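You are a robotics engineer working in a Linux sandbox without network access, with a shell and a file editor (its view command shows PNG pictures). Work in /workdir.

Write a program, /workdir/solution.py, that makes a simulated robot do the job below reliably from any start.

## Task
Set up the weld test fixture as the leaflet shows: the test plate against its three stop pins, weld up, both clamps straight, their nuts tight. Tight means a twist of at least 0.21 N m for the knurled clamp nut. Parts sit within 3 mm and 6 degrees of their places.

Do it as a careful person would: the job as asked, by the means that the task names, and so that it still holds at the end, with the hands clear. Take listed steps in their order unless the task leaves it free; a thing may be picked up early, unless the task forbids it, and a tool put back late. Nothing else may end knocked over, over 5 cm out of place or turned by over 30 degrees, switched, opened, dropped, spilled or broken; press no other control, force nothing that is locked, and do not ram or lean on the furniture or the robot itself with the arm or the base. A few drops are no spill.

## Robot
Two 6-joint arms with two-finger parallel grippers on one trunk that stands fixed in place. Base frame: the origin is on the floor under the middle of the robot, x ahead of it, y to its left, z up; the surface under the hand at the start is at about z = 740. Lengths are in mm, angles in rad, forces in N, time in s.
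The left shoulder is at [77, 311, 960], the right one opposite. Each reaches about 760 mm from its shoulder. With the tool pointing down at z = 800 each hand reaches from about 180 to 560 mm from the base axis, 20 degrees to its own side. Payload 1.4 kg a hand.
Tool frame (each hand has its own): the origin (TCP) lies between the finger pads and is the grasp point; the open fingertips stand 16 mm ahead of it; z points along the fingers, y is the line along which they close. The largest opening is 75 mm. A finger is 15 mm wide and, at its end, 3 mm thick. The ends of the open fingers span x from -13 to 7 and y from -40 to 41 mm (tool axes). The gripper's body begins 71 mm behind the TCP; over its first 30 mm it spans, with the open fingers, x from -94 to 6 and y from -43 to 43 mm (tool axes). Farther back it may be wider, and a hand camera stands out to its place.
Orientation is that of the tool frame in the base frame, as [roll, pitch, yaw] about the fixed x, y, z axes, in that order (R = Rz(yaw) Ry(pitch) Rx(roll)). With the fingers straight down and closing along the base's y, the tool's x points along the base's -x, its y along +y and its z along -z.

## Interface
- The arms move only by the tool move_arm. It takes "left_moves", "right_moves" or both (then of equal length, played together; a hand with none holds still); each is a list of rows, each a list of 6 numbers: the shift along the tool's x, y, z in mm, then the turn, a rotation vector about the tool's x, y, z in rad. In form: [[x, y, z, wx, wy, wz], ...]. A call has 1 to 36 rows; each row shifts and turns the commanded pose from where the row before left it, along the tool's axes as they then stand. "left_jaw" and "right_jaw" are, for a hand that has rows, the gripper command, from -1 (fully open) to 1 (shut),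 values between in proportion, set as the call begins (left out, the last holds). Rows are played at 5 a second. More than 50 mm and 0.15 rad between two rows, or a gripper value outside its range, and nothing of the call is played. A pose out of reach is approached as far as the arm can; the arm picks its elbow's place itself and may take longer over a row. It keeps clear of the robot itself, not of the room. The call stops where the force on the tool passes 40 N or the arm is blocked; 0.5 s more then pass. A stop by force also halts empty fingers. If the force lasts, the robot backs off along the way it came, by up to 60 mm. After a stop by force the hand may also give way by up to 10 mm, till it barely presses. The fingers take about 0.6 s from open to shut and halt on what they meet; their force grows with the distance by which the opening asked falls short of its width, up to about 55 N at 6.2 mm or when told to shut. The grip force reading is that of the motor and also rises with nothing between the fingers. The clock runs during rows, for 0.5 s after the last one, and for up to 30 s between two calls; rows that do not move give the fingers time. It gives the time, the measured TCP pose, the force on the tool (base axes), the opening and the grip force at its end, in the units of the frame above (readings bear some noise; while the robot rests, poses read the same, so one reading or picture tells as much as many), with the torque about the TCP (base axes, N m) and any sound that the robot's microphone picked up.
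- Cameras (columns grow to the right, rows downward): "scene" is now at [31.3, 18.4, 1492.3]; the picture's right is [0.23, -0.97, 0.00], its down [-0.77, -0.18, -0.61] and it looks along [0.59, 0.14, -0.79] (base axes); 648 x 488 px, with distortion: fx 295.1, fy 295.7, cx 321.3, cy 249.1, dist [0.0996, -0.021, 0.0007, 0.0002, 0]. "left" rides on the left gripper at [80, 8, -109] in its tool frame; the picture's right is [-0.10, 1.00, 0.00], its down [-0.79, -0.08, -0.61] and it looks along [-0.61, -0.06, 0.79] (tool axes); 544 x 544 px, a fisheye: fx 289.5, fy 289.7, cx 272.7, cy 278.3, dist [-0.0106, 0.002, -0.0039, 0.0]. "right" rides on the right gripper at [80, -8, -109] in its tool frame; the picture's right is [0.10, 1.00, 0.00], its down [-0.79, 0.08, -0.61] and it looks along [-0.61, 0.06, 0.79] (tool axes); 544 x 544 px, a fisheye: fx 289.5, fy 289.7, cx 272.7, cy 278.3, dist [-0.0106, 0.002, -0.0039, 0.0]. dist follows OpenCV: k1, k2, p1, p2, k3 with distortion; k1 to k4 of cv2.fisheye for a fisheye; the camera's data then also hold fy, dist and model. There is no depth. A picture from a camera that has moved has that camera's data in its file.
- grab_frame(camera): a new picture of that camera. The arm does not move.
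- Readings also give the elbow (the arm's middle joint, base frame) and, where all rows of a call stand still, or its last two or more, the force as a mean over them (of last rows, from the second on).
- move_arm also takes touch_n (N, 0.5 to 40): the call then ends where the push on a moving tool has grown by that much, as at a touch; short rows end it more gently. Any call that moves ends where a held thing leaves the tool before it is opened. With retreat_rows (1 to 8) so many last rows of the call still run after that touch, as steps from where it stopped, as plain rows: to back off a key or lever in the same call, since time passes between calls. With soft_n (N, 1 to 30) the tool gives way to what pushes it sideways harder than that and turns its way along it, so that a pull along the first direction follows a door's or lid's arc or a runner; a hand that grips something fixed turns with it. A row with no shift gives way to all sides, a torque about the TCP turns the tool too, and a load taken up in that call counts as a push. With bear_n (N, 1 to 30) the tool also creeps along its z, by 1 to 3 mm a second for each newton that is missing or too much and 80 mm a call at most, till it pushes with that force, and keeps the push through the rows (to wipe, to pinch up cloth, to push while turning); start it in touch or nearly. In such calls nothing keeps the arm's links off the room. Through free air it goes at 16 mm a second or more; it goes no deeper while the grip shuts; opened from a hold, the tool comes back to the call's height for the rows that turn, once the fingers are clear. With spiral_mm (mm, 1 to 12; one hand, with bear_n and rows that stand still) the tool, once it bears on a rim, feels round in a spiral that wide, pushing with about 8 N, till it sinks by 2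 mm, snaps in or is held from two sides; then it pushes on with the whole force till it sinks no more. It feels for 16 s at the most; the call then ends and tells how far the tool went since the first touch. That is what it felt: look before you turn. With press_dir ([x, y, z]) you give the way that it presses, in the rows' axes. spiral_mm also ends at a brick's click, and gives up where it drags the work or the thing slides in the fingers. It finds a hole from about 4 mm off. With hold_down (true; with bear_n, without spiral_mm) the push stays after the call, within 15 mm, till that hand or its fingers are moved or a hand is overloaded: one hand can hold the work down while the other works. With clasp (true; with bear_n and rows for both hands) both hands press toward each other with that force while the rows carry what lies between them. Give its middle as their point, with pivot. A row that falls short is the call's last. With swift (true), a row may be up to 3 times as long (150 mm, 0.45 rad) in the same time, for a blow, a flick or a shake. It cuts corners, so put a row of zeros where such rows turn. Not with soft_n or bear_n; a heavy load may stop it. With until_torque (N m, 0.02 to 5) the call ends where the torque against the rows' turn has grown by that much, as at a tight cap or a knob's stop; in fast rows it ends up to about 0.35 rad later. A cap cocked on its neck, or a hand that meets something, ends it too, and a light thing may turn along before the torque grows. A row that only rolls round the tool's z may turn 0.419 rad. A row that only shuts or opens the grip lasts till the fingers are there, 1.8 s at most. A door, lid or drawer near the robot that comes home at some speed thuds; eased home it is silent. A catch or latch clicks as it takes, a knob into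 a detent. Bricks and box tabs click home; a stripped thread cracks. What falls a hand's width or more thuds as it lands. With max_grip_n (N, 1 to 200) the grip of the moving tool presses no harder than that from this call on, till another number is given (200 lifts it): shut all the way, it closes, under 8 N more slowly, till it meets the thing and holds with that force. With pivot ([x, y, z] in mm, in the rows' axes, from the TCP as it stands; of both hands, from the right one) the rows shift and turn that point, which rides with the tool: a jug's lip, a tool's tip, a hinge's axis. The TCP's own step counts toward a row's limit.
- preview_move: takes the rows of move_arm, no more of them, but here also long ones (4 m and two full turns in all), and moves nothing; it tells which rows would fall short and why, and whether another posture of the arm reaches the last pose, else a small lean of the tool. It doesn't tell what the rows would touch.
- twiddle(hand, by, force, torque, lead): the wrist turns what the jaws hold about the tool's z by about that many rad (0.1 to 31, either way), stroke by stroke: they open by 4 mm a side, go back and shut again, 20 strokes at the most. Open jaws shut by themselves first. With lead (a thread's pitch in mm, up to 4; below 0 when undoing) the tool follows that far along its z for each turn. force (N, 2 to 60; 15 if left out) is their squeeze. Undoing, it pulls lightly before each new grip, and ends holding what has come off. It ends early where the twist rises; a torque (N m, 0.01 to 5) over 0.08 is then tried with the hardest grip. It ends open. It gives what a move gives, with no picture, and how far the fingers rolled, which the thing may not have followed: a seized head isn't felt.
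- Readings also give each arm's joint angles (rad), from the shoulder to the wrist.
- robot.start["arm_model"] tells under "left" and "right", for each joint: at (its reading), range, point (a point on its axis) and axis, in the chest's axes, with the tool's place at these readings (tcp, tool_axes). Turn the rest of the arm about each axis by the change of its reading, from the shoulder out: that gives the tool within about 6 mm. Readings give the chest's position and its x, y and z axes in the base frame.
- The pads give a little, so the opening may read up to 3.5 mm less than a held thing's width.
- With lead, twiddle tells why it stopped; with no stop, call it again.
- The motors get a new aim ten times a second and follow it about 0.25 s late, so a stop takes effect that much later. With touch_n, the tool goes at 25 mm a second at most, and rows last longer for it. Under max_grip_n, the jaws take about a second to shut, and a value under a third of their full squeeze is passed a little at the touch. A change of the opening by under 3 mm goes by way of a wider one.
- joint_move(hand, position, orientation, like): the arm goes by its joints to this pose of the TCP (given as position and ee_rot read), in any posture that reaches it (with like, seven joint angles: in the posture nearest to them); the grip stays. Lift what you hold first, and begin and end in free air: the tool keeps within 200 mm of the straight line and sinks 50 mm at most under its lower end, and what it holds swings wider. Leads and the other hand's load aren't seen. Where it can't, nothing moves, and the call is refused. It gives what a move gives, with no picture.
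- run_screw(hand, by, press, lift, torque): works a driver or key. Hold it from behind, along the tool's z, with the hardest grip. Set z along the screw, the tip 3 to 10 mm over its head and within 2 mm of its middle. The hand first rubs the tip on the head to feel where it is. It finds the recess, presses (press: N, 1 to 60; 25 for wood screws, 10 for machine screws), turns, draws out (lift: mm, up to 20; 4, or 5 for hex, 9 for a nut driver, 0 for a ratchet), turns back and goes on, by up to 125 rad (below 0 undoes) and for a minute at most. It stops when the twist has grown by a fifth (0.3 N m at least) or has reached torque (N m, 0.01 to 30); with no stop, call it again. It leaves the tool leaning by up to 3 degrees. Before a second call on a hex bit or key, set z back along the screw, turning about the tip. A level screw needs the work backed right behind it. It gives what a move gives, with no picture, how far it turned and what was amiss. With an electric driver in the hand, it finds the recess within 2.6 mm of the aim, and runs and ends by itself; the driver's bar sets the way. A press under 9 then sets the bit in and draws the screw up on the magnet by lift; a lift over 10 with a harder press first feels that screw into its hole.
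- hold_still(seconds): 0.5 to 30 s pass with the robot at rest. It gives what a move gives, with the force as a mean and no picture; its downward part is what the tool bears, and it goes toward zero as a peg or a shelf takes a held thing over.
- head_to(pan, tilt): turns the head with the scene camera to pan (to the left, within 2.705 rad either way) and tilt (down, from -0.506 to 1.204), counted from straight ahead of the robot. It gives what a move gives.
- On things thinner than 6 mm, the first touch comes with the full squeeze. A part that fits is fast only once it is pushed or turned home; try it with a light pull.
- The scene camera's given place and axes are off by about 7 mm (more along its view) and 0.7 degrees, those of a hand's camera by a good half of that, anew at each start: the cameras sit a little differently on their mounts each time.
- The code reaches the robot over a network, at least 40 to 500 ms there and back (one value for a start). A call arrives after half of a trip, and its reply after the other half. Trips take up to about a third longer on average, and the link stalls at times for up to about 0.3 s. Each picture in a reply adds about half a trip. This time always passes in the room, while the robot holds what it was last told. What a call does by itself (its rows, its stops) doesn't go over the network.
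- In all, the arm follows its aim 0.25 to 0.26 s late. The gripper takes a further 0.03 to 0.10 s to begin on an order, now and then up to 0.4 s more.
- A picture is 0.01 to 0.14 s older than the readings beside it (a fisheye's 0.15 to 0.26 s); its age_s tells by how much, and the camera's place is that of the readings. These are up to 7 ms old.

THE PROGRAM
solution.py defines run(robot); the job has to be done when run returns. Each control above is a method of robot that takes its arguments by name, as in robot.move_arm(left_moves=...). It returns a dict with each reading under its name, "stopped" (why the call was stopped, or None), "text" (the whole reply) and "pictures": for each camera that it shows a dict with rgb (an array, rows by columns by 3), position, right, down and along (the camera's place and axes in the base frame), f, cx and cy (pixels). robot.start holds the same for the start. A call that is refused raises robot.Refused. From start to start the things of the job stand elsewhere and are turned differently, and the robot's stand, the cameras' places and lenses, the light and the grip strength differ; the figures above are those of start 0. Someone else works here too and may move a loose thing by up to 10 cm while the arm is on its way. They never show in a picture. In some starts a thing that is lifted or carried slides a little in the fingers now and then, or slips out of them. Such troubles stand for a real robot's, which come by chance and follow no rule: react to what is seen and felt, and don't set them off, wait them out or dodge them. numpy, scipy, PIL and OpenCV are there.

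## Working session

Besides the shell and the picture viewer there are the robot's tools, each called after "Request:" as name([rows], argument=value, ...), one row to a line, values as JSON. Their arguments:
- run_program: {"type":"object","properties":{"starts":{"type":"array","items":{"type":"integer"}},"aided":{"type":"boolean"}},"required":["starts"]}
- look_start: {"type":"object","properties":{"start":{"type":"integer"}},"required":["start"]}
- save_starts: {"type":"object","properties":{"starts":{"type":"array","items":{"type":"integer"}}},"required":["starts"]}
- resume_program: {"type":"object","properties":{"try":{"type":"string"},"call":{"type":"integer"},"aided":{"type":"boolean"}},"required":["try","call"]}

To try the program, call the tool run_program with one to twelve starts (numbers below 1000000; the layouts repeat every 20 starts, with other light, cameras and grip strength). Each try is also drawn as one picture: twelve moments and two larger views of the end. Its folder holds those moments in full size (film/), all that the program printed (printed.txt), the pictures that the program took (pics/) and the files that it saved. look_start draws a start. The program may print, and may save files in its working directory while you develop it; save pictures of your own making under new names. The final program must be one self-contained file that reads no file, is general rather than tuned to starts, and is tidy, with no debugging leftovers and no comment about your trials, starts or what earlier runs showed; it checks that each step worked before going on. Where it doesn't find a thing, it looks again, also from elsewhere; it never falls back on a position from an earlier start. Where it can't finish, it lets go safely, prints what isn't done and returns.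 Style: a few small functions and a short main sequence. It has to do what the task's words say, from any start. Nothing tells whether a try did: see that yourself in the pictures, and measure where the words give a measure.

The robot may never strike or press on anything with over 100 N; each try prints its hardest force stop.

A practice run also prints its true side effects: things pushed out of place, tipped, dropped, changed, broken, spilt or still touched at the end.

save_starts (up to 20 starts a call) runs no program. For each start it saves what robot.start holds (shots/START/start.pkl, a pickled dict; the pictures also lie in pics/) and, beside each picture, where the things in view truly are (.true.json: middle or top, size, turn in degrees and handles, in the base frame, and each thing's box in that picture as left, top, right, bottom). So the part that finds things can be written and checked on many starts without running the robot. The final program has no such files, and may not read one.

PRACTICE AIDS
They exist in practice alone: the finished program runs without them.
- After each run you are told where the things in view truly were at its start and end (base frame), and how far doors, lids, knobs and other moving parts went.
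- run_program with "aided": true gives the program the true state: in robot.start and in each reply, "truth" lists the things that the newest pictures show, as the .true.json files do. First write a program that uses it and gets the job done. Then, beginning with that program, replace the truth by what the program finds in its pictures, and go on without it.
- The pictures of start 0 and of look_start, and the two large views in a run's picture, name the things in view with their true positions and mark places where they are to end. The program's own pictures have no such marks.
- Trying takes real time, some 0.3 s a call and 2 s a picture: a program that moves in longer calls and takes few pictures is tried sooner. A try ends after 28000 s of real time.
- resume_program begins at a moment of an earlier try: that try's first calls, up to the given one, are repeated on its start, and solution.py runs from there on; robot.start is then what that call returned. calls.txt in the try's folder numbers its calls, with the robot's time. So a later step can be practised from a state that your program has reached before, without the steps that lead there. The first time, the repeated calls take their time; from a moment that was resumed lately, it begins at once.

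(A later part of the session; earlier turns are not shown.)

```bash
cd /workdir && cat src/i_handling.py src/j_steps.py src/k_main.py
```

```text
# ---------------------------------------------------------------- handling parts

def refit(cell, views, bodies, spread, rise=0.):
    """Fits resting bodies, as one, to pictures. Gives the share of edges that agree, or 0 and leaves the poses."""
    before, last = [body.T for body in bodies], bodies[-1]
    turn = 0 if last.kind in ROUND and upright(last) else spread / 70
    lean = .03 * (last.kind == "shield" or abs(last.T[2, 2]) < .99999)
    fit = Fit(views, bodies, cell.things, np.array([spread, spread, rise, lean, lean, turn]), frame=pose(p=last.T[:3, 3]))
    #D note("  refit", last.kind, "%.2f/%d" % (fit.share, fit.count), fit.change * U6, last.T[:3, 3])
    if fit.share < .45:
        for body, T in zip(bodies, before):
            body.T = T
    return fit.share * (fit.share >= .45)


def measure(cell, arm, spread):
    """Fits the held part to pictures from both hands, which tells how it sits in the fingers."""
    views, part, pinch = [cell.look(arm.other), cell.look(arm)], arm.held, arm.T @ pose(p=PINCH)
    best, start = (.42, None), part.T
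    for scale, slide, swing in [(spread, 0, 0), *itertools.product([3], (0, 5, 10), (0, -.2, .2)), (10, 0, 0)]:
        part.T = turned(raised(start, -slide), arm.T[:3, 1] * swing, pinch[:3, 3])
        fit = Fit(views, [part], cell.things, scale * np.array([1, .7, 1, .005, .02, .005]), frame=pinch)
        if fit.share > best[0]:
            #D note("  measure", part.kind, scale, slide, swing, "%.2f/%d" % (fit.share, fit.count), tw(start, part.T))
            best = fit.share + .1, part.T
        if best[0] > .75:
            break
    if best[1] is None:
        arm.estimate()
        raise Trouble(f"the {part.kind} has shifted in the fingers")
    arm.grip = inv(arm.T) @ best[1]
    arm.estimate()


def grip(cell, arm, part, hold, opening):
    """Comes down on a resting part, looking on the way, and shuts the jaws on it."""
    def tool(height=0.):
        return raised((plumb(part.T) if part.holder or part.kind == "shield" else part.T) @ hold, height)

    clear = apply(part.T, part.outline())[:, 2].max() - apply(tool(), PINCH)[2] + 9
    for height, spread in ((65, 7), (clear, 2.5)):
        cell.travel(arm, tool(height), opening)
        views = [cell.look(arm)]
        held_fast = part.holder and refit(cell, views, together(cell, part), spread, 1.2)
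        if not (refit(cell, views, [part], .8) if held_fast else refit(cell, views, [part], spread, 1.2)):
            raise Lost(part)
    arm.move(tool(clear), tool(4), step=8, rest=1)
    arm.reach(tool(), 1., 3, step=4, free=False)
    #D note("  at grasp", tw(tool(), arm.T), arm.force)
    arm.set_jaws(0)
    #D note("  closed", tw(tool(), arm.T), arm.force, arm.opening)
    if arm.opening < max(.45 * WIDTH[part.kind] - .5, .8):
        raise Lost(part)
    arm.held, arm.grip, arm.least_opening = part, inv(arm.T) @ part.T, max(.7 * arm.opening - 2, .8)
    arm.grip[1, 3] -= apply(arm.grip, part.solids[0].middle)[1] * (part.kind in ROUND)
    part.holder, part.last_rest = None, part.T


def lift(arm, height):
    arm.move(raised(arm.T, height), step=4, free=False)


def let_go(arm, room=8.):
    arm.held = None
    arm.set_jaws(min(arm.opening + 1.5 + room, 75), max_grip_n=200)
    arm.move(raised(arm.T, 35), step=8, free=False)


def set_down(arm, goal):
    """Lowers the held part until it rests, and lets go of it."""
    part = arm.held
    arm.move(raised(goal, -2) @ inv(arm.grip), step=2.5, free=False)
    #D note("  set down", tw(goal, part.T), arm.force)
    let_go(arm)
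    part.T = goal


def put_aside(cell, arm):
    """Lays what the hand holds on a free spot of the bench."""
    part, things = arm.held, cell.without(arm.held)
    goals = shifted(YAWS @ resting(part, part.T[:3, :3]), free_spot(things))
    goal = goals[effort(cell, arm, goals @ inv(arm.grip), arm.opening + 10, things).argmin()]
    cell.travel(arm, raised(goal, 15) @ inv(arm.grip))
    set_down(arm, goal)


def drag_nearer(cell, part):
    """Turns and slides a long part that no hand can grip squarely, so that it points at the nearer arm."""
    arm, things = cell.arms[int(part.T[1, 3] < 0)], cell.without(part)
    tools, dislike = holds(part, np.array([0, .35, .7]) * part.solids[0].radius, range(-30, 31, 6))
    cost = effort(cell, arm, part.T @ tools, 75, things) + dislike
    #D note("  drag", cost.min(), ht(tools[cost.argmin()]))
    if cost.min() > HARD:
        raise Trouble(f"the {part.kind} is out of reach")
    grip(cell, arm, part, tools[cost.argmin()], 75)
    heading = np.arctan2(-arm.T[0, 1], arm.T[1, 1])
    arm.grip = inv(arm.T) @ turned(part.T, UP * wrap(heading - yaw_of(part.T), np.pi), apply(arm.T, PINCH))
    outward = unit((part.T[:3, 3] - arm.shoulder) * (1, 1, 0))
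    turn = np.clip(wrap(np.arctan2(outward[1], outward[0]) - heading), -.8, .8)

    def way(share, pull):
        goal = shifted(turned(arm.T, UP * turn * share, part.T[:3, 3]), UP - outward * pull)
        room = cell.clearance(arm, line(arm.T, goal), arm.opening, things, arm.load(), floor=0).min(1)
        return min(room.min(), 5) + min(room[-1], 20) / 5 + 3 * share + pull / 30, goal

    arm.move(best_of(map(way, *grid((1, .7, .4, 0), (45, 30, 15, 0))))[1], step=6, turn=.08, free=False)
    part.T = flat(*part.T[:2, 3], part.last_rest[2, 3], yaw_of(part.T))
    let_go(arm, 20)


def bring(cell, part, goals, dislike=0.):
    """Picks the part up in a hold that reaches one of the goals; gives the arm and that goal."""
    for _ in range(6):
        leg = plan(cell, part, goals, dislike)
        if not leg:
            drag_nearer(cell, part)
            continue
        arm, hold, part.T, end, last = leg
        grip(cell, arm, part, hold, open_width(part))
        lift(arm, 18)
        if last:
            return arm, end
        cell.travel(arm, raised(end, 15) @ inv(arm.grip))
        set_down(arm, end)
    raise Trouble(f"the {part.kind} could not be brought within reach")


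def hover(cell, arm, goal, height):
    """Holds the part over its goal, in view of both hands."""
    cell.travel(arm, raised(goal, height + 6) @ inv(arm.grip))
    watch(cell, arm, arm.held)
    measure(cell, arm, 1.5)


def steady(cell, arm, goal, height):
    """Moves the held part to just over its goal, and sees where it has truly got to."""
    arm.move(raised(goal, height) @ inv(arm.grip), step=5, rest=1)
    measure(cell, arm, .7)


def mate(cell, arm, goal, entry):
    """Fits the held part into its hole or over its stud, which it meets at a height over the goal, and pushes it home."""
    part = arm.held
    hover(cell, arm, goal, entry + 4)
    for offset in [(0, 0)] * 2 + list(circle(1.3, sides=5)) + list(circle(2.3, sides=7)):
        steady(cell, arm, goal, entry + 4)
        aim = shifted(goal, (*offset, 0))
        #D note("  hover", tw(aim, part.T), arm.force)
        arm.move(raised(aim, entry - 6) @ inv(arm.grip), step=2.5, free=False)
        #D note("  down", tw(aim, part.T), arm.force)
        if part.T[2, 3] - goal[2, 3] < entry - 1.7:
            arm.move(raised(goal, -2) @ inv(arm.grip), step=3, free=False)
            #D note("  home", tw(goal, part.T), arm.force)
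            if part.T[2, 3] - goal[2, 3] < 4:
                let_go(arm)
                part.T = goal
                return
        lift(arm, goal[2, 3] + entry + 3 - part.T[2, 3])
    raise Trouble(f"the {part.kind} does not go in")


def inspect(cell, part, guesses, spread, rise=0., views=None):
    """Fits a resting part to pictures, by default from both hands, from whichever guess suits best."""
    views, results = views or [cell.look(arm) for arm in cell.arms], []
    for part.T in guesses:
        results.append((refit(cell, views, [part], spread, rise), part.T))
    share, part.T = max(results, key=lambda result: result[0])
    if not share:
        raise Lost(part)


NOSE = np.array([-3.6, 0., 15.4])  # the edge of the shut fingertips that leads when the tool leans forward


def push(cell, part, point, bearing, distance, slant=0., angles=range(-60, 61, 6)):
    """Pushes with shut fingertips, which point at one of some angles to the push, on a point in the part's frame."""
    way, start = flat(yaw=bearing)[:3, 0], apply(part.T, point)
    off, tilt = grid(np.array(angles) * DEG, np.arange(45, 76, 3) * DEG)
    tools = aimed(-np.outer(2.65 * np.abs(np.sin(off)) + 2.2 * np.cos(off), way), bearing + off, tilt) @ pose(p=-NOSE)
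    cost = np.array([sum(effort(cell, arm, shifted(tools, start + way * s), 0, cell.things if s < 0 else cell.without(part))
                         for s in (-6, distance)) + off ** 2 for arm in cell.arms])
    if cost.min() > 2 * HARD:
        raise Trouble(f"the {part.kind} cannot be pushed into place")
    arm, tool = cell.arms[cost.min(1).argmin()], tools[cost.min(0).argmin()]
    #D note("  push", part.kind, arm.side, "%.1f mm cost %.1f" % (distance, cost.min()), ht(tool))
    cell.travel(arm, shifted(tool, start - 7 * way + 20 * UP), 0)
    watch(cell, arm, part)
    cell.look(arm)
    arm.move(shifted(tool, start - 5 * way), step=6, rest=1)
    stroke, aim = apply(flat(yaw=bearing), (1, slant, 0)), distance - 1
    arm.move(shifted(tool, start - way), shifted(tool, start + aim * stroke), step=1.5, free=False)
    for _ in range(4):
        short = distance - (apply(arm.T, NOSE) - apply(tool, NOSE) - start) @ way
        #D note("  short %.1f" % short)
        if short < .4:
            break
        aim += min(short, 1.)
        arm.move(shifted(tool, start + aim * stroke), free=False)
    #D note("  pushed", tw(shifted(tool, start), arm.T), arm.force)
    back = shifted(tool, start + aim * (stroke - way) - 5 * way)
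    arm.move(back, shifted(back, 35 * UP - 10 * way), step=6, free=False)


# ---------------------------------------------------------------- the leaflet's steps

def turn_from(seat, part):
    return wrap(yaw_of(part.T) - yaw_of(seat), 2 * np.pi if part.kind == "clamp" else np.pi)


def set_round(cell, part, seat):
    """A peg goes into its hole, a washer over its stud, and a nut onto the start of the thread."""
    height = seat[2, 3] - cell.fixture.T[2, 3]
    rest = THREAD_TOP if part.kind == "nut" else height
    arm, goal = bring(cell, part, raised(seat, rest - height) @ YAWS)
    mate(cell, arm, goal, SHANK if part.kind in PEGS else STUD_TOP - rest)


def check_round(cell, part, seat):
    inspect(cell, part, [seat], 1., 2.)
    if norm(part.T[:3, 3] - seat[:3, 3]) > 2.8:
        raise Trouble(f"a {part.kind} is not seated")


def set_plate(cell, part, seat):
    """Lays the plate on its buttons a little short of the pins, leaning it as far as reach demands."""
    lean, turn, flip = grid(np.arange(0, 22, 3) * DEG, np.arange(-10, 11, 5) * DEG, (0, np.pi))
    goals = np.array([turned(flat(-4.5 - 30 * abs(t), -6 - 15 * abs(t), 14, np.pi / 2 + t + f), (0, -b, 0), (-18, 0, 14))
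                      for b, t, f in zip(lean, turn, flip)])
    arm, goal = bring(cell, part, cell.fixture.T @ goals, (lean / .15) ** 2 + (turn / .08) ** 2)
    #D note("  plate goal", tw(seat, goal))
    hover(cell, arm, goal, 13)
    steady(cell, arm, goal, 13)
    set_down(arm, goal)
    part.T = flat(*goal[:2, 3], seat[2, 3], yaw_of(seat) + turn_from(seat, part))


def seat_plate(cell, part, seat):
    """Pushes the plate against the two pins behind it and the one at its left end."""
    guesses = [part.T]
    for attempt in range(12):
        inspect(cell, part, guesses, 3.5)
        gaps = part.solids[0].distance(apply(inv(part.T) @ cell.fixture.T, at_height(HOLES["pin"], 20))) - WIDTH["pin"] / 2
        #D note("  gaps", gaps, tw(seat, part.T))
        if gaps.max() < (1.3 if part in cell.placed else .3) + .12 * attempt:
            return
        if gaps[:2].max() > gaps[2] or gaps[:2].min() > 2:
            along = np.clip(8 * (gaps[1] - gaps[0]), -20, 20)
            push(cell, part, (along + gaps[2], 25, 7), yaw_of(cell.fixture.T), np.interp(along, (-26, 26), gaps[:2]) + 2)
        else:
            push(cell, part, (-55, 17, 7), yaw_of(seat), gaps[2] + 2, slant=-.25)
        guesses = [seat, seat @ flat(-gaps[2]), part.T]
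    raise Trouble("the plate does not lie against its pins")


def set_clamp(cell, part, seat):
    turns = np.arange(-36, 37, 4) * DEG
    arm, goal = bring(cell, part, np.array([seat @ flat(yaw=t) for t in turns]), np.abs(turns) * 4)
    mate(cell, arm, goal, STUD_TOP - 26)


def straighten(cell, part, seat):
    """Turns a clamp about its stud by pushing on whichever end stands out to the front."""
    front, extra, turn, guesses = -np.sign(seat[0, 1]), 0., np.inf, [part.T]
    for attempt in range(9):
        inspect(cell, part, guesses + [seat], 4.)
        turn, before = turn_from(seat, part) - .7 * DEG, turn  # the nut will drag it a little clockwise
        #D note("  clamp", tw(seat, part.T))
        if abs(turn) < (2.2 + .2 * attempt + (part in cell.placed)) * DEG:
            return
        extra, lever = extra + .6 if turn / before > .6 else 0., -32 if turn * front < 0 else 16
        play = np.clip(1 + front * twist_between(seat, part.T)[1], 0, 2)
        push(cell, part, (lever, 11 * front, 8), yaw_of(seat) + turn / 2 - front * np.pi / 2, .9 * abs(lever * turn) + play + extra)
        guesses = [seat @ flat(yaw=turn * .6)]
    raise Trouble("a clamp is not straight")


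def around(nut_pose, heading, tilt):
    """Tool poses that have the nut's rim well between the pads."""
    return aimed(apply(nut_pose, (0, 0, 13)), heading, tilt) @ pose(p=(-1, 0, -8))


def plan_stroke(cell, nut, seat):
    """The arm, tilt and headings of the longest easy clockwise stroke around a nut."""
    tilts, headings, strokes = np.arange(25, 58, 4) * DEG, np.arange(147, -148, -7) * DEG, []
    for arm in cell.arms:
        for tilt, costs in zip(tilts, effort(cell, arm, around(seat, headings, tilts[:, None]), 44, cell.without(nut))):
            runs = itertools.groupby(range(len(headings)), lambda i: costs[i] < 3.5)
            strokes += [(arm, tilt, headings[list(run)]) for easy, run in runs if easy]
    if max((len(stroke[2]) for stroke in strokes), default=0) < 4:
        raise Trouble("a nut is out of reach")
    return max(strokes, key=lambda stroke: len(stroke[2]) - 10 * stroke[1])


def recheck(cell, nut):
    """Makes sure that the plate and this nut's clamp still lie right, while they can yet be moved."""
    for part, (kind, place, _, finish) in zip(cell.placed, STEPS):
        if kind == "plate" or (kind == "clamp" and norm(part.T[:2, 3] - nut.T[:2, 3]) < 20):
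            finish(cell, part, cell.fixture.T @ place)


def tighten(cell, nut, seat):
    """Runs the nut down stroke by stroke, then twists it hard until it has withstood more than the twist asked."""
    recheck(cell, nut)
    arm, tilt, headings = plan_stroke(cell, nut, seat)
    #D note("  strokes", arm.side, tilt / DEG, headings[[0, -1]] / DEG)
    height, swept, twists, firm = nut.T[2, 3] - seat[2, 3], headings, [.1] * 9, 0
    for stroke in range(int(14 * 2 * np.pi / np.ptp(headings))):
        nut.T, anew = raised(seat, height), stroke == 0 or arm.stopped
        if anew:
            cell.travel(arm, raised(around(nut.T, swept[-1], tilt), 25), 44)
            cell.park(arm.other)
            cell.look(arm)
        arm.move(*around(nut.T, swept[::-1], tilt), step=8 if anew else 16, opening=44, wait=2, free=False)
        if stroke % 3 == 0 and refit(cell, [cell.look(arm)], [nut], .4, 1.5):
            height = max(nut.T[2, 3] - seat[2, 3], 0)
        swept, squeeze = (headings, 32) if height > .6 else (headings[:11], 200)
        arc = around(raised(seat, height), swept, tilt)
        arm.move(arc[0], arc[0], *arc, step=16, opening=0, free=False, max_grip_n=squeeze)
        #D note("  stroke", stroke, "h %.1f" % height, tw(arc[-1], arm.T), arm.torque[2], arm.opening)
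        height = max(height - PITCH * np.ptp(swept) / (2 * np.pi), 0)
        twists.append(arm.torque[2])
        twist = twists[-1] - np.median(twists)  # less the joints' friction
        firm += (height < 1.2) * (3 if twist > 2 * TIGHT else twist > TIGHT or bool(arm.stopped))
        if firm >= 3:
            break
    let_go(arm, 14)
    watch(cell, arm, nut)
    check_round(cell, nut, seat)
    #D for b, step in zip(cell.placed, STEPS):
    #D     if b.kind == "plate" or (b.kind == "clamp" and norm(b.T[:2, 3] - nut.T[:2, 3]) < 20): inspect(cell, b, [b.T], 3.); note("  after", b.kind, tw(cell.fixture.T @ step[1], b.T))
    if firm < 3:
        raise Trouble("a nut does not get tight")


def take_shield(cell, part, goals, dislike):
    """Shuts the wide-open jaws on one end of the shield, which turns it with its stand as far as reach demands."""
    arm, tools = cell.right, pinching(SHIELD_GRIP, 0, np.arange(45, 79, 3) * DEG)
    flip, turn = grid((0, np.pi), np.arange(-45, 46, 2) * DEG)
    pivots = np.minimum(31 / np.tan(np.abs(turn)) - 75, 20)
    starts = np.array([flat(yaw=f) @ turned(np.eye(4), UP * t, np.array([x, 0, 0])) for f, t, x in zip(flip, turn, pivots)])
    take = effort(cell, arm, plumb(part.T) @ starts[:, None] @ tools, 75, cell.without(part)) + (turn[:, None] / .22) ** 2
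    put = effort(cell, arm, goals[:, None] @ tools, 16, cell.without(part)) + dislike[:, None]
    hold = np.argmin(take.min(0) + put.min(0))
    start = starts[take[:, hold].argmin()]
    #D note("  shield plan", take[:, hold].min(), put[:, hold].min(), "turn", turn[take[:, hold].argmin()] / DEG, ht(plumb(part.T) @ start @ tools[hold]), ht(goals[put[:, hold].argmin()] @ tools[hold]))
    if take[:, hold].min() + put[:, hold].min() > 2 * HARD or not upright(part):
        raise Trouble("the shield cannot be gripped as it lies")
    stand = next((b for b in cell.things if b.kind == "stand" and norm(b.T[:2, 3] - part.T[:2, 3]) < 45), None)
    grip(cell, arm, part, start @ tools[hold], 75)
    arm.grip = inv(tools[hold])
    arm.estimate()
    if stand:
        cell.displaced[stand], stand.T = cell.displaced.get(stand, stand.T), flat(*part.T[:2, 3], stand.T[2, 3], yaw_of(part.T))
    lift(arm, 30)


def straddling(cell, part, seat):
    """The right hand's pose, and its opening, in which the fingers loosely hold the seated shield plumb."""
    turn, tilt = grid(np.arange(0, 46, 2) * DEG, np.arange(56, 80, 3) * DEG)
    tools = pinching(apply(seat, SHIELD_GRIP + 5 * UP - np.outer(np.tan(turn), (0, 6.5, 0))), yaw_of(seat) - turn, tilt)
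    cost = effort(cell, cell.right, tools, 16, cell.without(part)) + 8 * turn
    #D note("  straddle", cost.min(), ht(tools[cost.argmin()]))
    return tools[cost.argmin()], 4.5 + 16 * np.tan(turn[cost.argmin()])


def set_shield(cell, part, seat):
    """Draws the leaning shield's lower edge into the mouth of the slot, then tips it upright so that it slides in."""
    arm, leans, axes = cell.right, np.arange(4, 36, 2) * DEG, cell.fixture.T[:3, :3]
    corner = apply(seat, (-75, 0, RAIL_TOP))
    goals = np.array([turned(raised(seat, RAIL_TOP), -axes[:, 1] * lean, corner) for lean in leans])
    if not arm.held:
        take_shield(cell, part, goals, leans * 12)
    goal = goals[np.argmin(effort(cell, arm, goals @ inv(arm.grip), 16, cell.without(part)) + leans * 12)]
    #D note("  lean", tw(seat, goal))

    def held_at(x, y, z, pitch, yaw):
        return shifted(turned(goal, axes @ (pitch, 0, yaw) * DEG, corner), axes @ (x, y, z)) @ inv(arm.grip)

    hover(cell, arm, goal, 12)
    arm.move(held_at(1.5, 5, 5, 1.5, -.4), step=4, rest=1)
    measure(cell, arm, 1.)
    for place in ((1.5, 5, -4, 1.5, -.4), (-2.5, -3, -4, 1.5, -.4), (-2.5, -2.5, -4, -.5, -.4), (-2.5, -1.5, -4, -.5, .7)):
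        arm.move(held_at(*place), step=1.5, turn=.008, free=False)
        #D note("  shield", place, tw(goal, part.T), arm.force)
    #D g = arm.grip; measure(cell, arm, 1.); note("     seen", apply(inv(raised(seat, 13)) @ part.T, [(-75, 1.5, 0), (75, 1.5, 0)]).ravel())
    tool, opening = straddling(cell, part, seat)
    arm.held = None
    arm.set_jaws(opening + 1.5)
    arm.move(tool, step=2, turn=.02, free=False)
    #D note("  uprighted", tw(tool, arm.T), arm.force); cell.picture(arm.other)
    let_go(arm, 15)
    part.T = seat


def lean_of(cell, part, seat, guesses):
    inspect(cell, part, [T @ pose(rot((lean, 0, 0))) for T in guesses for lean in (-.04, .04)], 2., 2.)
    #D note("  ends", apply(inv(seat) @ part.T, [(-75, 0, 0), (75, 0, 0)]).ravel(), tw(seat, part.T))
    return twist_between(seat, part.T)[3]


def stand_plumb(cell, part, seat):
    """Takes the shield loosely between the fingers and moves them until it is seen to stand straight."""
    arm, (tool, opening) = cell.right, straddling(cell, part, seat)
    cell.travel(arm, raised(tool, 25), opening + 20)
    cell.look(arm)
    arm.reach(tool, step=5)
    arm.set_jaws(opening)
    for _ in range(5):
        lean = lean_of(cell, part, seat, [seat])
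        if abs(lean) < DEG:
            break
        tool = shifted(tool, seat[:3, 1] * np.clip(50 * lean, -2.5, 2.5))
        arm.move(tool, step=1, free=False)
    let_go(arm, 18)


def seat_shield(cell, part, seat):
    """Pushes the shield along its slot while one of its ends rides on the rail, and stands it plumb."""
    riding = [nudged(seat, np.array([4 * end, 0, 6.3, 0, -.085 * end, 0])) for end in (1, -1)]
    for attempt in range(7):
        lean = lean_of(cell, part, seat, [seat, *riding])
        ends = apply(inv(seat) @ part.T, [(-75, 0, 0), (75, 0, 0)])
        end = np.sign(ends[1, 2] - ends[0, 2])
        if ends[:, 2].max() > 2.5:
            push(cell, part, (75 * end, -5, 23 - ends[:, 2].max()), yaw_of(seat) + np.pi * (end > 0), abs(ends[:, 0].mean()) + 4,
                 angles=end * np.arange(57, 76, 6))
        elif abs(lean) > 2.5 * DEG and attempt < 5:
            stand_plumb(cell, part, seat)
        else:
            return
    raise Trouble("the shield does not sit in its slot")


def turn_back(cell, stand, home):
    """Pushes the shield's stand round again if the grip on the shield has turned it much."""
    guesses = [stand.T, home]
    for _ in range(4):
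        inspect(cell, stand, guesses, 8., views=[look_closely(cell, patch_of(stand.T[:3, 3], 80))])
        turn, side = turn_from(home, stand), -np.sign(stand.T[0, 1])
        #D note("  STAND", tw(home, stand.T))
        if abs(turn) < 18 * DEG:
            return
        end = side * np.sign(turn)
        push(cell, stand, (72 * end, 22 * side, -9), yaw_of(stand.T) - side * np.pi / 2 - turn / 3, 115 * (abs(turn) - .15))
        guesses = [turned(stand.T, -UP * turn * share, apply(stand.T, (-40 * end, 0, 0))) for share in (.25, .5, .75, 1)]
    raise Trouble("the shield's stand is still turned")


SHIELD_GRIP = np.array([-58., 0., 58.])
TIGHT = .21
STEPS = [*((kind, flat(*hole), set_round, check_round) for kind in PEGS for hole in HOLES[kind]),
         ("plate", flat(0, 0, 14, np.pi / 2), set_plate, seat_plate),
         *(("clamp", flat(0, side * STUD_Y, 26, -side * np.pi / 2), set_clamp, straighten) for side in (1, -1)),
         *(("washer", flat(0, side * STUD_Y, 38), set_round, check_round) for side in (1, -1)),
         *(("nut", flat(0, side * STUD_Y, 46), set_round, tighten) for side in (1, -1)),
         ("shield", flat(SLOT_X, 0, 0, np.pi / 2), set_shield, seat_shield)]


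# ---------------------------------------------------------------- getting over mishaps

def tumbles(part):
    """The ways in which a dropped part may lie on a level face."""
    def lying(x, y, span):
        return spun(resting(part, rot((x * DEG, y * DEG, 0))), span, 18)

    if part.kind in ROUND:
        return lying(0, 0, 2) + lying(0, 180, 2) + lying(0, 90, 360)
    span = 360 if part.kind == "clamp" else 180
    return lying(0, 0, span) + lying(90, 0, span) * (part.kind != "plate")


def is_there(cell, part):
    """Looks at where the part seems to be from two sides, and if it is there, learns how it lies."""
    points = patch_of(part.middle, .8 * part.solids[0].radius)
    first = look_closely(cell, points)
    quality = pin_down([first, look_closely(cell, points, first.eye)], cell.things, part, tumbles(part))
    if part.kind in ("clamp", "washer", "shield") and part.T[2, 2] < 0:
        part.T = turned(part.T, part.T[:3, 0] * np.pi, part.middle)  # these are the same either way up
    return quality > .17


def find_again(cell, part, seat):
    """Looks for a part where it was, at its seat, and then all over the bench, however it may have come to lie."""
    views, refuted, last_seen, rest = [], [], part.T, part.T if part.last_rest is None else part.last_rest
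    cell.things = cell.without(part)
    views.append(look_closely(cell, patch_of((*last_seen[:2, 3], BENCH_Z + BLOCK), 70)))
    for part.T in (rest, seat):
        if norm(part.T[:2, 3] - last_seen[:2, 3]) < 25 and refit(cell, views, [part], 3., 2.) > .7:
            return cell.things.append(part)
    part.holder = None
    for view in itertools.chain(views, overviews(cell)):
        quality, T = Evidence(view, cell.things + refuted).find(part, tumbles(part))
        if quality > .1:
            part.T = T
            refuted.append(make(part.kind, T))
            if is_there(cell, part):
                #D note("  FOUND", part.T[:3, 3], part.T[:3, 2] * 100)
                return cell.things.append(part)
    part.T = last_seen
    raise Trouble(f"the {part.kind} is not to be found")


def is_at(seat, part):
    """Whether the part lies so near its seat that the second half of its step can bring it home."""
    across, above, lean = dict(plate=(15, 2.8, 3), nut=(3, 12, 8), shield=(10, 10, 9)).get(part.kind, (2.8, 2.8, 9))
    offset = part.T[:3, 3] - seat[:3, 3]
    return part.T[2, 2] > np.cos(lean * DEG) and norm(offset[:2]) < across and -2.8 < offset[2] < above


def free_hands(cell, keep=None):
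    for arm in cell.arms:
        if arm.held and arm.held.kind != keep:
            put_aside(cell, arm)
        elif not arm.held and arm.T[2, 3] < BENCH_Z + 110:
            let_go(arm)


def recover(cell, part, seat):
    """Gets the hands free and the places of things known again; tells whether the part is at its seat."""
    free_hands(cell, keep="shield")
    if cell.right.held:
        return False
    find_moved(cell, *([] if part.holder else [part]))
    find_again(cell, part, seat)
    return is_at(seat, part)


def do_step(cell, kind, place, put, finish):
    part, seat = next(b for b in cell.without(*cell.placed) if b.kind == kind), cell.fixture.T @ place
    #D note("STEP", kind, place[:3, 3])
    for attempt in range(ATTEMPTS):
        try:
            if not (attempt and recover(cell, part, seat)):
                put(cell, part, seat)
            finish(cell, part, seat)
            #D note("  RESULT", kind, tw(seat, part.T))
            return cell.placed.append(part)
        except (Trouble, cell.robot.Refused) as trouble:
            print(f"Trying again: {trouble}.")
            #D note("TROUBLE", trouble, [f.name for f in _tb.extract_tb(trouble.__traceback__)])
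    raise Trouble(f"the {kind} could not be set")


ATTEMPTS = 7
#D ATTEMPTS = 5


def assemble(cell):
    for step in STEPS[len(cell.placed):]:
        do_step(cell, *step)
        #D checkpoint(cell, step[0])
    for stand, home in cell.displaced.items():
        turn_back(cell, stand, home)


def clear_hands(cell):
    for action in (free_hands, lambda c: c.park(c.right), lambda c: c.park(c.left)) * 2:
        with contextlib.suppress(Trouble, cell.robot.Refused):
            action(cell)


def run(robot):
    cell = Cell(robot)
    #D if RESUME: cell = restore(robot, RESUME)[0]
    try:
        #D if not RESUME: survey(cell); checkpoint(cell, "survey")
        #D """
        survey(cell)
        #D """
        assemble(cell)
        print("The fixture is set up.")
    except (Trouble, robot.Refused) as trouble:
        print(f"Stopped: {trouble}. Not done:", ", ".join(step[0] for step in STEPS[len(cell.placed):]) or "tidying up")
    clear_hands(cell)
```

```bash
cd /workdir && cat lg; cat dev/head.py dev/drop.py; ls runs/011_start21; grep -n "TROUBLE\|DROP\|STOP" runs/011_start21/log.txt | cut -c1-220
```

```text
#!/bin/bash
# lg RUN from to [extra grep -v patterns]
awk -v a=$2 -v b=$3 '$1+0>=a && $1+0<=b' runs/$1/log.txt | grep -v -E "${4:-travel|watch| look|find nut|MOVED nut|presence|short|CHECKP}" | cut -c1-170
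# ---- development harness
import pickle as _pickle, time as _time, os as _os, traceback as _tb
np.set_printoptions(suppress=True, precision=1, linewidth=200)
U6 = np.array([1, 1, 1, 57.3, 57.3, 57.3])
_D = dict(n=0, log=None, cell=None)
def note(*a):
    if _D['log'] is None: _D['log'] = open(_D.get('logname', 'log.txt'), 'w')
    print(_D['n'], *a, file=_D['log'], flush=True)
def tw(A, B):
    "world shift and turn (deg) from A to B"
    return np.r_[B[:3, 3] - A[:3, 3], rotvec(B[:3, :3] @ A[:3, :3].T) * 57.3]
def fitted(fit, views, bodies, of_camera): pass
def inject(robot, name, k): pass
class _Rec:
    def __init__(s, robot):
        s.r, s.start, s.Refused, s.f = robot, robot.start, robot.Refused, open('replies.pkl', 'wb')
        s.dump('start', {}, robot.start)
    def dump(s, name, k, reply):
        if isinstance(reply, dict):
            reply = dict(reply, pictures={c: dict(p, rgb=None) for c, p in reply.get('pictures', {}).items()})
        _pickle.dump((name, k, reply), s.f); s.f.flush()
    def __getattr__(s, name):
        def call(**k):
            _D['n'] += 1
            try: reply = inject(s.r, name, k) or getattr(s.r, name)(**k)
            except s.Refused as e:
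                s.dump(name, k, str(e)); note('REFUSED', name, e); raise
            s.dump(name, k, reply)
            if reply.get('stopped'): note('STOPPED', reply['stopped'])
            for l in reply.get('text', '').split('\n'):
                if 'sound' in l.lower() or 'heard' in l.lower(): note('SOUND', l)
            return reply
        return call
class _P(_pickle.Pickler):
    def persistent_id(s, o):
        if type(o).__name__ in ('_Rec', 'Replay'): return ('robot',)
        if isinstance(o, type) and globals().get(o.__name__) is o and o.__name__ != 'Rotation': return ('class', o.__name__)
        if isinstance(o, Solid): return ('solid',)
def checkpoint(cell, tag, **extra):
    note('CHECKPOINT', tag)
    if not _D.get('replay'):
        with open('cp%04d.pkl' % _D['n'], 'wb') as f: _P(f).dump((cell, extra))
def restore(robot, data):
    import io, base64
    class U(_pickle.Unpickler):
        def persistent_load(s, k): return robot if k[0] == 'robot' else globals()[k[1]] if k[0] == 'class' else None
    cell, extra = U(io.BytesIO(base64.b64decode(data))).load()
    for b in cell.things: b.solids, b.patches = map(list, SHAPES[b.kind])
    return cell, extra
def ht(T):
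    "pinch point, heading and tilt of a tool pose"
    return '%s h%.0f t%.0f' % (apply(T, PINCH).round().astype(int), np.arctan2(T[1, 2], T[0, 2]) * 57.3, np.arccos(-.99999 * T[2, 2]) * 57.3)
TEST = False
# practice only: lets go of carried parts now and then
import sys as _sys
DROP = dict(button=.45, pin=.35, post=.4, plate=.6, clamp=.5, washer=.5, nut=.5, shield=.5)
def inject(robot, name, k):
    if name != 'move_arm': return
    f, names, arm = _sys._getframe(), [], None
    while f:
        names.append(f.f_code.co_name)
        if names[-1] == 'play': arm = f.f_locals['self']
        f = f.f_back
    if 'follow' not in names or not arm.held or 'put_aside' in names: return
    rng = _D.setdefault('rng', np.random.default_rng(int(abs(sum(robot.start['left_position']) + sum(robot.start['right_ft_force'])) * 100)))
    first = id(arm.held) not in _D.setdefault('carried', set()); _D['carried'].add(id(arm.held))
    if rng.random() > DROP[arm.held.kind] * first: return
    key, jaw = arm.side + '_moves', arm.side + '_jaw'; rows = k[key]; i = int(rng.integers(1, max(len(rows) - 2, 2)))
    robot.move_arm(**{key: rows[:i]})
    r0 = robot.move_arm(**{key: rows[i:i + 3], jaw: float(np.clip(1 - (arm.opening + 6) / 37.5, -1, 1))})
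    reply = robot.move_arm(**{key: [STILL] * 4, jaw: 1.})
    _D['n'] += 2; note('INJECT', arm.held.kind, i, len(rows), reply[arm.side + '_position'], reply[arm.side + '_grip_width'])
    return dict(reply, stopped='injected', extra=2)
calls.txt
cp0058.pkl
cp0085.pkl
cp0147.pkl
cp0176.pkl
cp0203.pkl
cp0233.pkl
cp0291.pkl
cp0368.pkl
cp0443.pkl
cp0566.pkl
cp0638.pkl
cp0879.pkl
cp0942.pkl
cp0996.pkl
cp1109.pkl
cp1211.pkl
cp1265.pkl
film
film.png
log.txt
pics
printed.txt
replies.pkl
solution.py
91:99 STOPPED injected
92:99 TROUBLE the button is not where it was ['do_step', 'set_round', 'mate', 'hover', 'travel', 'follow', 'move', 'play']
290:307 STOPPED injected
291:307 TROUBLE the post is not where it was ['do_step', 'set_round', 'mate', 'hover', 'travel', 'follow', 'move', 'play']
357:382 STOPPED injected
358:382 TROUBLE the post is not where it was ['do_step', 'set_round', 'mate', 'hover', 'travel', 'follow', 'move', 'play']
431:472 STOPPED injected
432:472 TROUBLE the plate is not where it was ['do_step', 'set_plate', 'hover', 'travel', 'follow', 'move', 'play']
449:489 TROUBLE the plate cannot be pushed into place ['do_step', 'seat_plate', 'push']
467:506 TROUBLE the plate cannot be pushed into place ['do_step', 'seat_plate', 'push']
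542:581 STOPPED injected
543:581 TROUBLE the clamp is not where it was ['do_step', 'set_clamp', 'mate', 'hover', 'travel', 'follow', 'move', 'play']
608:657 STOPPED injected
609:657 TROUBLE the clamp is not where it was ['do_step', 'set_clamp', 'mate', 'hover', 'travel', 'follow', 'move', 'play']
709:780 TROUBLE the clamp does not go in ['do_step', 'set_clamp', 'mate']
712:784 STOPPED stopped in row 7 (right hand): the force on the tool passed its limit at 48 N (the readings are from after the stop); the commanded pose is now the measured one
818:897 STOPPED injected
819:897 TROUBLE the washer is not where it was ['do_step', 'set_round', 'mate', 'hover', 'travel', 'follow', 'move', 'play']
864:947 TROUBLE the washer is not where it was ['do_step', 'set_round', 'bring', 'grip']
```

```bash
cd /workdir; ./lg 011_start21 472 570 | head -90
```

```text
472 INJECT plate 18 21 [563.9, 95.7, 817.5] 0.0
472 STOPPED injected
481   refit plate 0.70/116 [-4.7 -2.7 -0.5  0.   0.  -0.1] [578.   95.5 775.5]
481   find plate [('0.40', array([584.,  80.])), ('0.40', array([584.,  80.]))]
487   pin down plate 0.65 [578.2  95.9 781.5] [ -0.4  -0.  100. ]
487   FOUND [578.2  95.9 775.5] [ -0.4  -0.  100. ]
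489   refit plate 0.79/133 [-0.  -0.4  0.  -0.   0.   0. ] [578.2  95.5 775.5]
489   gaps [4.9 4.8 2.9] [ -4.5  -2.7  -0.5  -0.4  -0.  179.9]
489 TROUBLE the plate cannot be pushed into place ['do_step', 'seat_plate', 'push']
496   refit plate 0.69/112 [-4.7 -2.6 -0.5  0.   0.  -0.2] [578.   95.6 775.5]
496   find plate [('0.42', array([584.,  80.])), ('0.42', array([584.,  80.]))]
504   pin down plate 0.61 [577.6  96.  781.9] [ -0.1   0.1 100. ]
504   FOUND [577.6  96.  775.9] [ -0.1   0.1 100. ]
506   refit plate 0.70/100 [ 0.  0. -0. -0. -0.  0.] [577.6  96.  775.9]
506   gaps [5.5 5.2 2.4] [ -5.   -2.2  -0.1  -0.1   0.1 179.6]
506 TROUBLE the plate cannot be pushed into place ['do_step', 'seat_plate', 'push']
513   refit plate 0.75/123 [-4.7 -3.1 -0.1  0.   0.  -0.2] [577.9  95.1 775.9]
515   refit plate 0.76/156 [-0.   0.3  0.   0.  -0.   0. ] [577.9  95.3 775.9]
515   gaps [5.1 4.9 3.1] [-4.7 -2.9 -0.1  0.  -0.  -0.2]
515   push plate left 7.0 mm cost 0.6 [-10   1  -5] h-12 t45
527   pushed [ 5.   0.8 -3.1  0.2  1.2 -0.2] [-4.1  0.8  1.2]
531   refit plate 0.76/148 [-1.7 -2.4  0.   0.   0.  -0.6] [581.   95.8 776. ]
531   refit plate 0.77/150 [-1.7  0.7  0.   0.   0.  -0.6] [581.   95.8 776. ]
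531   refit plate 0.76/148 [ 3.4  0.4 -0.   0.   0.  -0.6] [581.3  95.8 775.9]
531   gaps [2.2 1.7 2.5] [-1.7 -2.4  0.   0.   0.  -0.6]
531   push plate right 4.5 mm cost 1.4 [-4 -8 -6] h48 t57
544   pushed [ 2.2  3.6 -1.5 -1.   0.  -0.5] [-2.1 -3.6  1.5]
548   refit plate 0.75/199 [-1.3  0.4  0.  -0.   0.  -2.8] [581.4  98.6 776. ]
548   refit plate 0.75/199 [-1.3  2.9  0.  -0.   0.  -2.8] [581.4  98.6 776. ]
548   refit plate 0.74/196 [ 0.4  2.8 -0.  -0.   0.  -2.2] [581.4  98.6 776. ]
548   gaps [ 2.9  0.3 -1.1] [-1.3  0.4  0.  -0.   0.  -2.8]
548   push plate left 4.6 mm cost 0.5 [-10   1  -5] h-12 t45
562   pushed [ 4.1  0.5 -2.1  0.   0.8 -0.4] [-5.4  0.4  1.3]
566   refit plate 0.79/140 [0.5 0.3 0.  0.  0.  0.7] [583.1  98.5 776. ]
566   refit plate 0.78/139 [ 0.5 -0.7 -0.   0.  -0.   0.7] [583.1  98.5 776. ]
566   refit plate 0.79/140 [ 1.7 -0.1 -0.   0.  -0.   3.5] [583.1  98.5 776. ]
566   gaps [-0.4  0.1  0.2] [0.4 0.3 0.  0.  0.  0.6]
566   RESULT plate [0.4 0.3 0.  0.  0.  0.6]
566 STEP clamp [ 0. 78. 26.]
566   plan clamp left take 2.1 on 2.8 direct 4.9 from [473  -8 745] h87 t0 to [582 173 793] h178 t0 True
```

```bash
cd /workdir && ./lg 011_start21 657 880 "travel|watch| look|presence|short|CHECKP|hover" | head -130; ./lg 011_start21 1211 1400
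```

```text
657 INJECT clamp 11 17 [568.6, 21.5, 888.1] 0.0
657 STOPPED injected
664   refit clamp 0.32/24 [-3.1 -0.4 -3.1  0.   0.  -0.5] [579.9  19.8 784.9]
664   find clamp [('0.63', array([548.,  -1.])), ('0.62', array([548.,  -1.]))]
674   pin down clamp 0.69 [547.9  -3.1 767.6] [ -1.8  -1.3 100. ]
674   FOUND [547.8  -1.5 761.6] [ -1.8  -1.3 100. ]
674   plan clamp right take 3.6 on 1.2 direct 4.8 from [550 -17 766] h98 t58 to [582   4 792] h86 t57 True
681   refit clamp 0.85/60 [-0.5  2.3 -0.4 -1.1  0.6 -0.2] [547.2   0.8 761.2]
684   refit clamp 0.92/50 [0.1 0.9 0.6 0.4 1.2 0.3] [547.3   1.7 761.8]
688   at grasp [-1.3  0.3  2.6  0.2  0.4  0.2] [-5.4 -1.6  2.9]
689   closed [-1.7  1.6  3.1  0.9  0.3  0.4] [-2.7 -0.5  2.6] 21.1
696   measure clamp 1.5 0 0 0.82/80 [-0.9 -5.1 -0.9 -0.6 -0.3 -0.1]
700   measure clamp 0.7 0 0 0.90/70 [-0.1  0.1 -0.1 -0.  -0.  -0. ]
701   down [-0.7  2.5 39.2  0.8 -0.3  0.3] [-2.6 -0.8  3.4]
706   measure clamp 0.7 0 0 0.87/68 [ 0.2 -0.  -0.  -0.  -0.  -0. ]
707   down [-0.1  2.  39.2  0.8 -0.1  0.1] [-4.3 -2.3  3.2]
712   measure clamp 0.7 0 0 0.82/64 [-0.1  0.2  0.   0.1 -0.  -0. ]
713   down [-0.3  2.  38.9  0.6  0.1 -0. ] [-4.2 -1.8  3.5]
718   measure clamp 0.7 0 0 0.82/70 [ 0.1 -0.  -0.  -0.  -0.  -0.1]
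719   down [ 0.7  1.4 38.7  0.5 -0.1  0.1] [-12.8  -5.    3.8]
724   measure clamp 0.7 0 0 0.81/64 [-0.   0.1  0.  -0.1 -0.  -0. ]
725   down [ 0.5  1.1 38.9  0.6 -0.3  0.1] [ 0.5 -1.1  3.6]
730   measure clamp 0.7 0 0 0.76/56 [-0.1 -0.   0.3 -0.7 -0.  -0. ]
731   down [ 0.   2.8 39.5  1.  -0.1  0.4] [-13.1  -3.    2.8]
736   measure clamp 0.7 0 0 0.78/60 [-0.1  0.2  0.   0.1 -0.  -0. ]
737   down [-0.7  2.9 39.4  1.   0.1  0.5] [1.1 0.3 3.1]
742   measure clamp 0.7 0 0 0.73/54 [ 0.1 -0.2  0.1  0.1 -0.  -0. ]
743   down [-0.3  2.8 39.1  1.   0.1  0.4] [-12.4  -3.    3.7]
748   measure clamp 0.7 0 0 0.80/59 [ 0.1 -0.  -0.  -0.1 -0.  -0. ]
749   down [ 1.   1.6 39.5  0.7 -0.5  0.3] [-3.3 -2.8  3.2]
754   measure clamp 0.7 0 0 0.73/57 [-0.2  0.3 -0.  -0.2  0.  -0. ]
755   down [ 1.   2.  40.1  0.8 -0.2  0.2] [7.7 1.1 2.3]
760   measure clamp 0.7 0 0 0.79/61 [-0.3  0.2  0.2  0.  -0.  -0.1]
761   down [ 0.7  1.5 39.1  0.7 -0.2  0.4] [-7.1 -2.7  3.6]
766   measure clamp 0.7 0 0 0.73/55 [ 0.1 -0.1 -0.1 -0.   0.   0. ]
767   down [ 1.9  2.9 40.4  0.8 -0.1  0.4] [4.6 0.7 2.6]
772   measure clamp 0.7 0 0 0.76/60 [-0.1  0.1  0.1  0.1 -0.  -0.1]
773   down [-0.3  2.7 39.6  1.   0.1  0.2] [-13.9  -4.1   2.6]
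778   measure clamp 0.7 0 0 0.70/52 [ 0.4 -0.2 -0.3 -0.1 -0.   0. ]
779   down [-0.4  2.7 39.6  0.5  0.1  0.4] [-6.8 -2.9  3.2]
780 TROUBLE the clamp does not go in ['do_step', 'set_clamp', 'mate']
784 STOPPED stopped in row 7 (right hand): the force on the tool passed its limit at 48 N (the readings are from after the stop); the commanded pose is now the measured o
784   set down [-1.8 -2.3  0.9 -0.8  0.9  0.2] [-0.4 -0.1  4.9]
793   find clamp [('0.82', array([400.,   0.]))]
800   pin down clamp 0.79 [399.   -1.5 746.5] [ -0.3   0.8 100. ]
800   FOUND [400.   -0.5 740.5] [ -0.3   0.8 100. ]
800   plan clamp right take 0.9 on 1.5 direct 2.4 from [389 -12 745] h45 t48 to [581   4 792] h82 t48 True
805   refit clamp 0.95/73 [ 1.5  1.1 -0.8  0.1  0.6  0.1] [401.5   0.6 739.7]
808   refit clamp 0.81/52 [-0.1  0.2  0.5  0.  -0.2  0.1] [401.5   0.8 740.2]
810   at grasp [0.2 0.3 0.3 0.  0.1 0. ] [1.  0.8 3.1]
811   closed [ 0.7  0.3  0.7 -0.1  0.  -0.1] [-2.3 -0.9  1.5] 21.1
817   measure clamp 1.5 0 0 0.87/88 [-0.3 -3.4  0.2 -0.3  0.1  0.6]
821   measure clamp 0.7 0 0 0.87/85 [ 0.  -0.4  0.1 -0.   0.  -0. ]
822   down [ 1.3  1.3 40.1  0.6 -0.4  0.1] [4.6 0.8 5.1]
827   measure clamp 0.7 0 0 0.80/78 [ 0.1 -0.1 -0.1 -0.2  0.  -0.1]
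828   down [-1.4 -0.9 31.8 -0.4  0.5 -0.3] [-9.8 -3.7 -1.7]
829   home [-1.6 -0.7 -1.3 -0.2  0.7 -0.2] [-14.3  -5.5   2.4]
834   refit clamp 0.86/104 [ 1.   0.7 -0.  -0.   0.  -0.4] [584.   20.9 788. ]
834   refit clamp 0.86/104 [ 1.   0.7 -0.  -0.   0.  -8.4] [584.   20.9 788. ]
834   clamp [ 1.   0.7 -0.  -0.   0.  -8.4]
834   push clamp left 4.6 mm cost 0.6 [-9  2 -5] h-16 t45
845   pushed [ 4.7 -1.4  0.6 -0.1  0.1  0. ] [-3.3  2.1  0.6]
849   refit clamp 0.91/104 [ 1.3  0.2 -0.   0.   0.   2.9] [584.4  20.4 788. ]
849   refit clamp 0.89/108 [ 1.4  0.2 -0.   0.   0.  -2. ] [584.4  20.4 788. ]
849   clamp [ 1.3  0.2 -0.   0.   0.  -2.5]
849   push clamp right 1.6 mm cost 0.6 [-10  -2  -5] h17 t45
861   pushed [ 1.7  0.3  0.7  0.3 -0.2 -0.1] [-0.6 -0.8  1.4]
865   refit clamp 0.88/116 [ 0.8 -0.2 -0.   0.   0.   5.3] [583.9  20.  788. ]
865   refit clamp 0.88/116 [ 0.8 -0.2 -0.   0.   0.   3.4] [583.9  20.  788. ]
865   clamp [ 0.8 -0.2 -0.   0.   0.   3.4]
865   push clamp right 0.8 mm cost 1.2 [-9 -3 -5] h26 t48
875   pushed [ 0.7  1.5  0.6  0.5 -0.   0.3] [-4.8 -1.3  1. ]
879   refit clamp 0.87/113 [ 1.  -0.3 -0.   0.   0.   1.1] [584.   19.9 788. ]
879   refit clamp 0.87/112 [ 1.  -0.3 -0.   0.   0.   2.7] [584.   19.9 788. ]
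879   clamp [ 1.  -0.3 -0.   0.   0.   2.7]
879   RESULT clamp [ 1.  -0.3 -0.   0.   0.   2.7]
879 STEP washer [ 0. 78. 38.]
879   plan washer left take 0.8 on 1.1 direct 2.0 from [ 454 -216  743] h-54 t39 to [582 176 803] h-12 t39 True
1211   refit clamp 0.76/73 [-0.5  0.2  0.   0.   0.   1.8] [583.3  20.  788. ]
1211   after clamp [ 0.3 -0.2 -0.   0.   0.   3.5]
1211   RESULT nut [ 0.1  0.2 -0.5 -0.  -0.  -0. ]
1211 STEP shield [70.6  0.   0. ]
1211   shield plan 4.827028197843635 4.555150996139365 turn -21.0 [ 646 -256  806] h72 t75 [638  40 831] h86 t76
1214   refit stand 0.58/46 [-0.4  6.3 -1.3  0.  -0.   0.6] [ 665.1 -195.1  760.7]
1214   refit shield 0.81/33 [ 1.5 -0.6  0.1  0.1 -2.   0.1] [ 666.6 -195.7  746.8]
1217   refit stand 0.70/56 [-1.4 -1.9  0.8  0.  -0.  -0.2] [ 663.7 -197.   761.5]
1217   refit shield 0.91/29 [ 0.1 -0.4 -0.   0.2 -0.3 -0.1] [ 665.2 -198.   747.6]
1219   at grasp [ 0.1  0.2  1.2  0.  -0.   0.1] [-1.   0.3  1. ]
1220   closed [ 2.9 -1.   0.7 -0.7 -1.1  0.2] [-2.   1.7  1.3] 2.6
1221   lean [  0.    0.   13.    0.1 -16.   -0. ]
1229   measure shield 1.5 0 0 0.59/58 [-0.2  0.2  0.6  0.5 -0.5  0.1]
1229   measure shield 3 0 0 0.83/80 [ 0.1 -9.   0.3  0.8 -0.5  0.3]
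1233   measure shield 1.0 0 0 0.80/77 [-0.1  0.8 -0.6  0.   0.2  0. ]
1234   shield (1.5, 5, -4, 1.5, -0.4) [-0.1  4.5 -2.   1.5  0.2 -0.4] [ 1.5  0.3 -1.2]
1235   shield (-2.5, -3, -4, 1.5, -0.4) [ 0.1 -2.9 -2.5  1.5 -0.6 -0.6] [ 5.2  3.1 -1.6]
1236   shield (-2.5, -2.5, -4, -0.5, -0.4) [-0.7 -3.  -4.  -0.5 -0.8 -0.6] [ 2.5  0.5 -1.6]
1237   shield (-2.5, -1.5, -4, -0.5, 0.7) [ 0.  -2.4 -4.1 -0.7 -0.6  0.1] [15.   5.8 -4.3]
1240   measure shield 1.0 0 0 0.78/47 [ 0.8 -0.7 -0.2  0.1 -0.  -0.2]
1240      seen [-76.1   0.1  -4.4  73.9  -0.3  -5.9]
1240   straddle 2.7396235289534125 [655  41 825] h76 t77
1242   uprighted [ 0.   0.2  0.7  0.2 -0.2  0.2] [-12.   -4.1   1.8]
1249   refit shield 0.77/61 [ 0.3 -0.8 -0.8 -0.  -2.6 -0.1] [653.6  97.7 761.2]
1249   refit shield 0.75/60 [ 0.2 -0.8 -0.8 -0.  -7.  -0.1] [653.4  97.7 761.2]
1249   refit shield 0.75/60 [-0.1 -4.5 -6.6 -4.6 -2.6  0.1] [653.1  98.  761.7]
1249   refit shield 0.36/31 [-0.8 -4.4  1.4 -4.2 -5.7 -0.5] [652.4  98.2 769.7]
1249   refit shield 0.78/62 [ 0.3  3.1 -7.   4.8 -2.6 -0. ] [653.6  97.6 761.3]
1249   refit shield 0.35/30 [-1.   2.9  1.2  4.8 -4.7 -0.2] [652.2  97.5 769.5]
1249   ends [-75.9  -0.2  -0.6  74.1  -0.5  -0.8] [ 0.3 -0.9 -0.7 -0.1 -4.9 -0.1]
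1249   straddle 2.7331086529625797 [655  41 825] h76 t77
1260   refit shield 0.81/57 [ 0.3 -0.8 -0.9 -0.   2.7 -0.1] [653.6  97.7 761.1]
1260   refit shield 0.82/58 [ 0.2 -0.8 -1.  -0.  -1.8 -0.1] [653.4  97.7 761. ]
1260   ends [-75.8  -0.1  -0.9  74.2  -0.3  -1. ] [ 0.2 -0.8 -1.  -0.   0.5 -0.1]
1265   refit shield 0.82/68 [-0.  -0.7 -0.6  0.   3.7 -0.2] [653.2  97.8 761.4]
1265   refit shield 0.82/68 [-0.1 -0.7 -0.6  0.  -0.7 -0.2] [653.2  97.8 761.4]
1265   refit shield 0.82/68 [ 0.  -4.6 -6.9 -4.8  3.7 -0. ] [653.3  97.9 761.4]
1265   refit shield 0.83/68 [-0.1 -4.7 -6.9 -4.8 -0.8 -0.2] [653.2  97.9 761.4]
1265   refit shield 0.84/69 [-0.   3.2 -6.9  4.8  3.8 -0.4] [653.2  97.8 761.4]
1265   refit shield 0.85/70 [-0.1  3.2 -6.9  4.8 -0.7 -0.2] [653.1  97.7 761.4]
1265   ends [-75.8   0.4  -0.6  74.2  -0.1  -0.7] [-0.1 -0.8 -0.6 -0.   1.6 -0.2]
1265   RESULT shield [-0.1 -0.8 -0.6 -0.   1.6 -0.2]
1269   refit stand 0.98/82 [-2.6 -5.3  0.  -0.  -0.   0.1] [ 664.4 -204.7  761.5]
1269   refit stand 0.80/67 [  3.4   1.1   0.    0.   -0.  -20.5] [ 667.  -195.9  761.5]
1269   STAND [  0.7  -7.7   0.   -0.    0.  159.4]
1269   push stand right 24.2 mm cost 0.8 [-9  1 -5] h-4 t45
1280   pushed [24.  -4.8 -1.6  0.   0.3 -0.1] [-5.1  0.4  1.5]
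1287   refit stand 0.97/81 [ 9.8 -1.6  0.  -0.  -0.   5.3] [ 677.6 -207.2  761.5]
1287   refit stand 0.97/81 [ 6.2 -1.1  0.  -0.  -0.   0.2] [ 677.6 -207.3  761.5]
1287   refit stand 0.97/81 [ 2.6 -0.8  0.  -0.  -0.  -5. ] [ 677.6 -207.3  761.5]
1287   refit stand 0.97/81 [ -1.   -0.9  -0.   -0.   -0.  -10.1] [ 677.6 -207.3  761.5]
1287   STAND [ 14.  -10.2   0.   -0.    0.  169.9]
```

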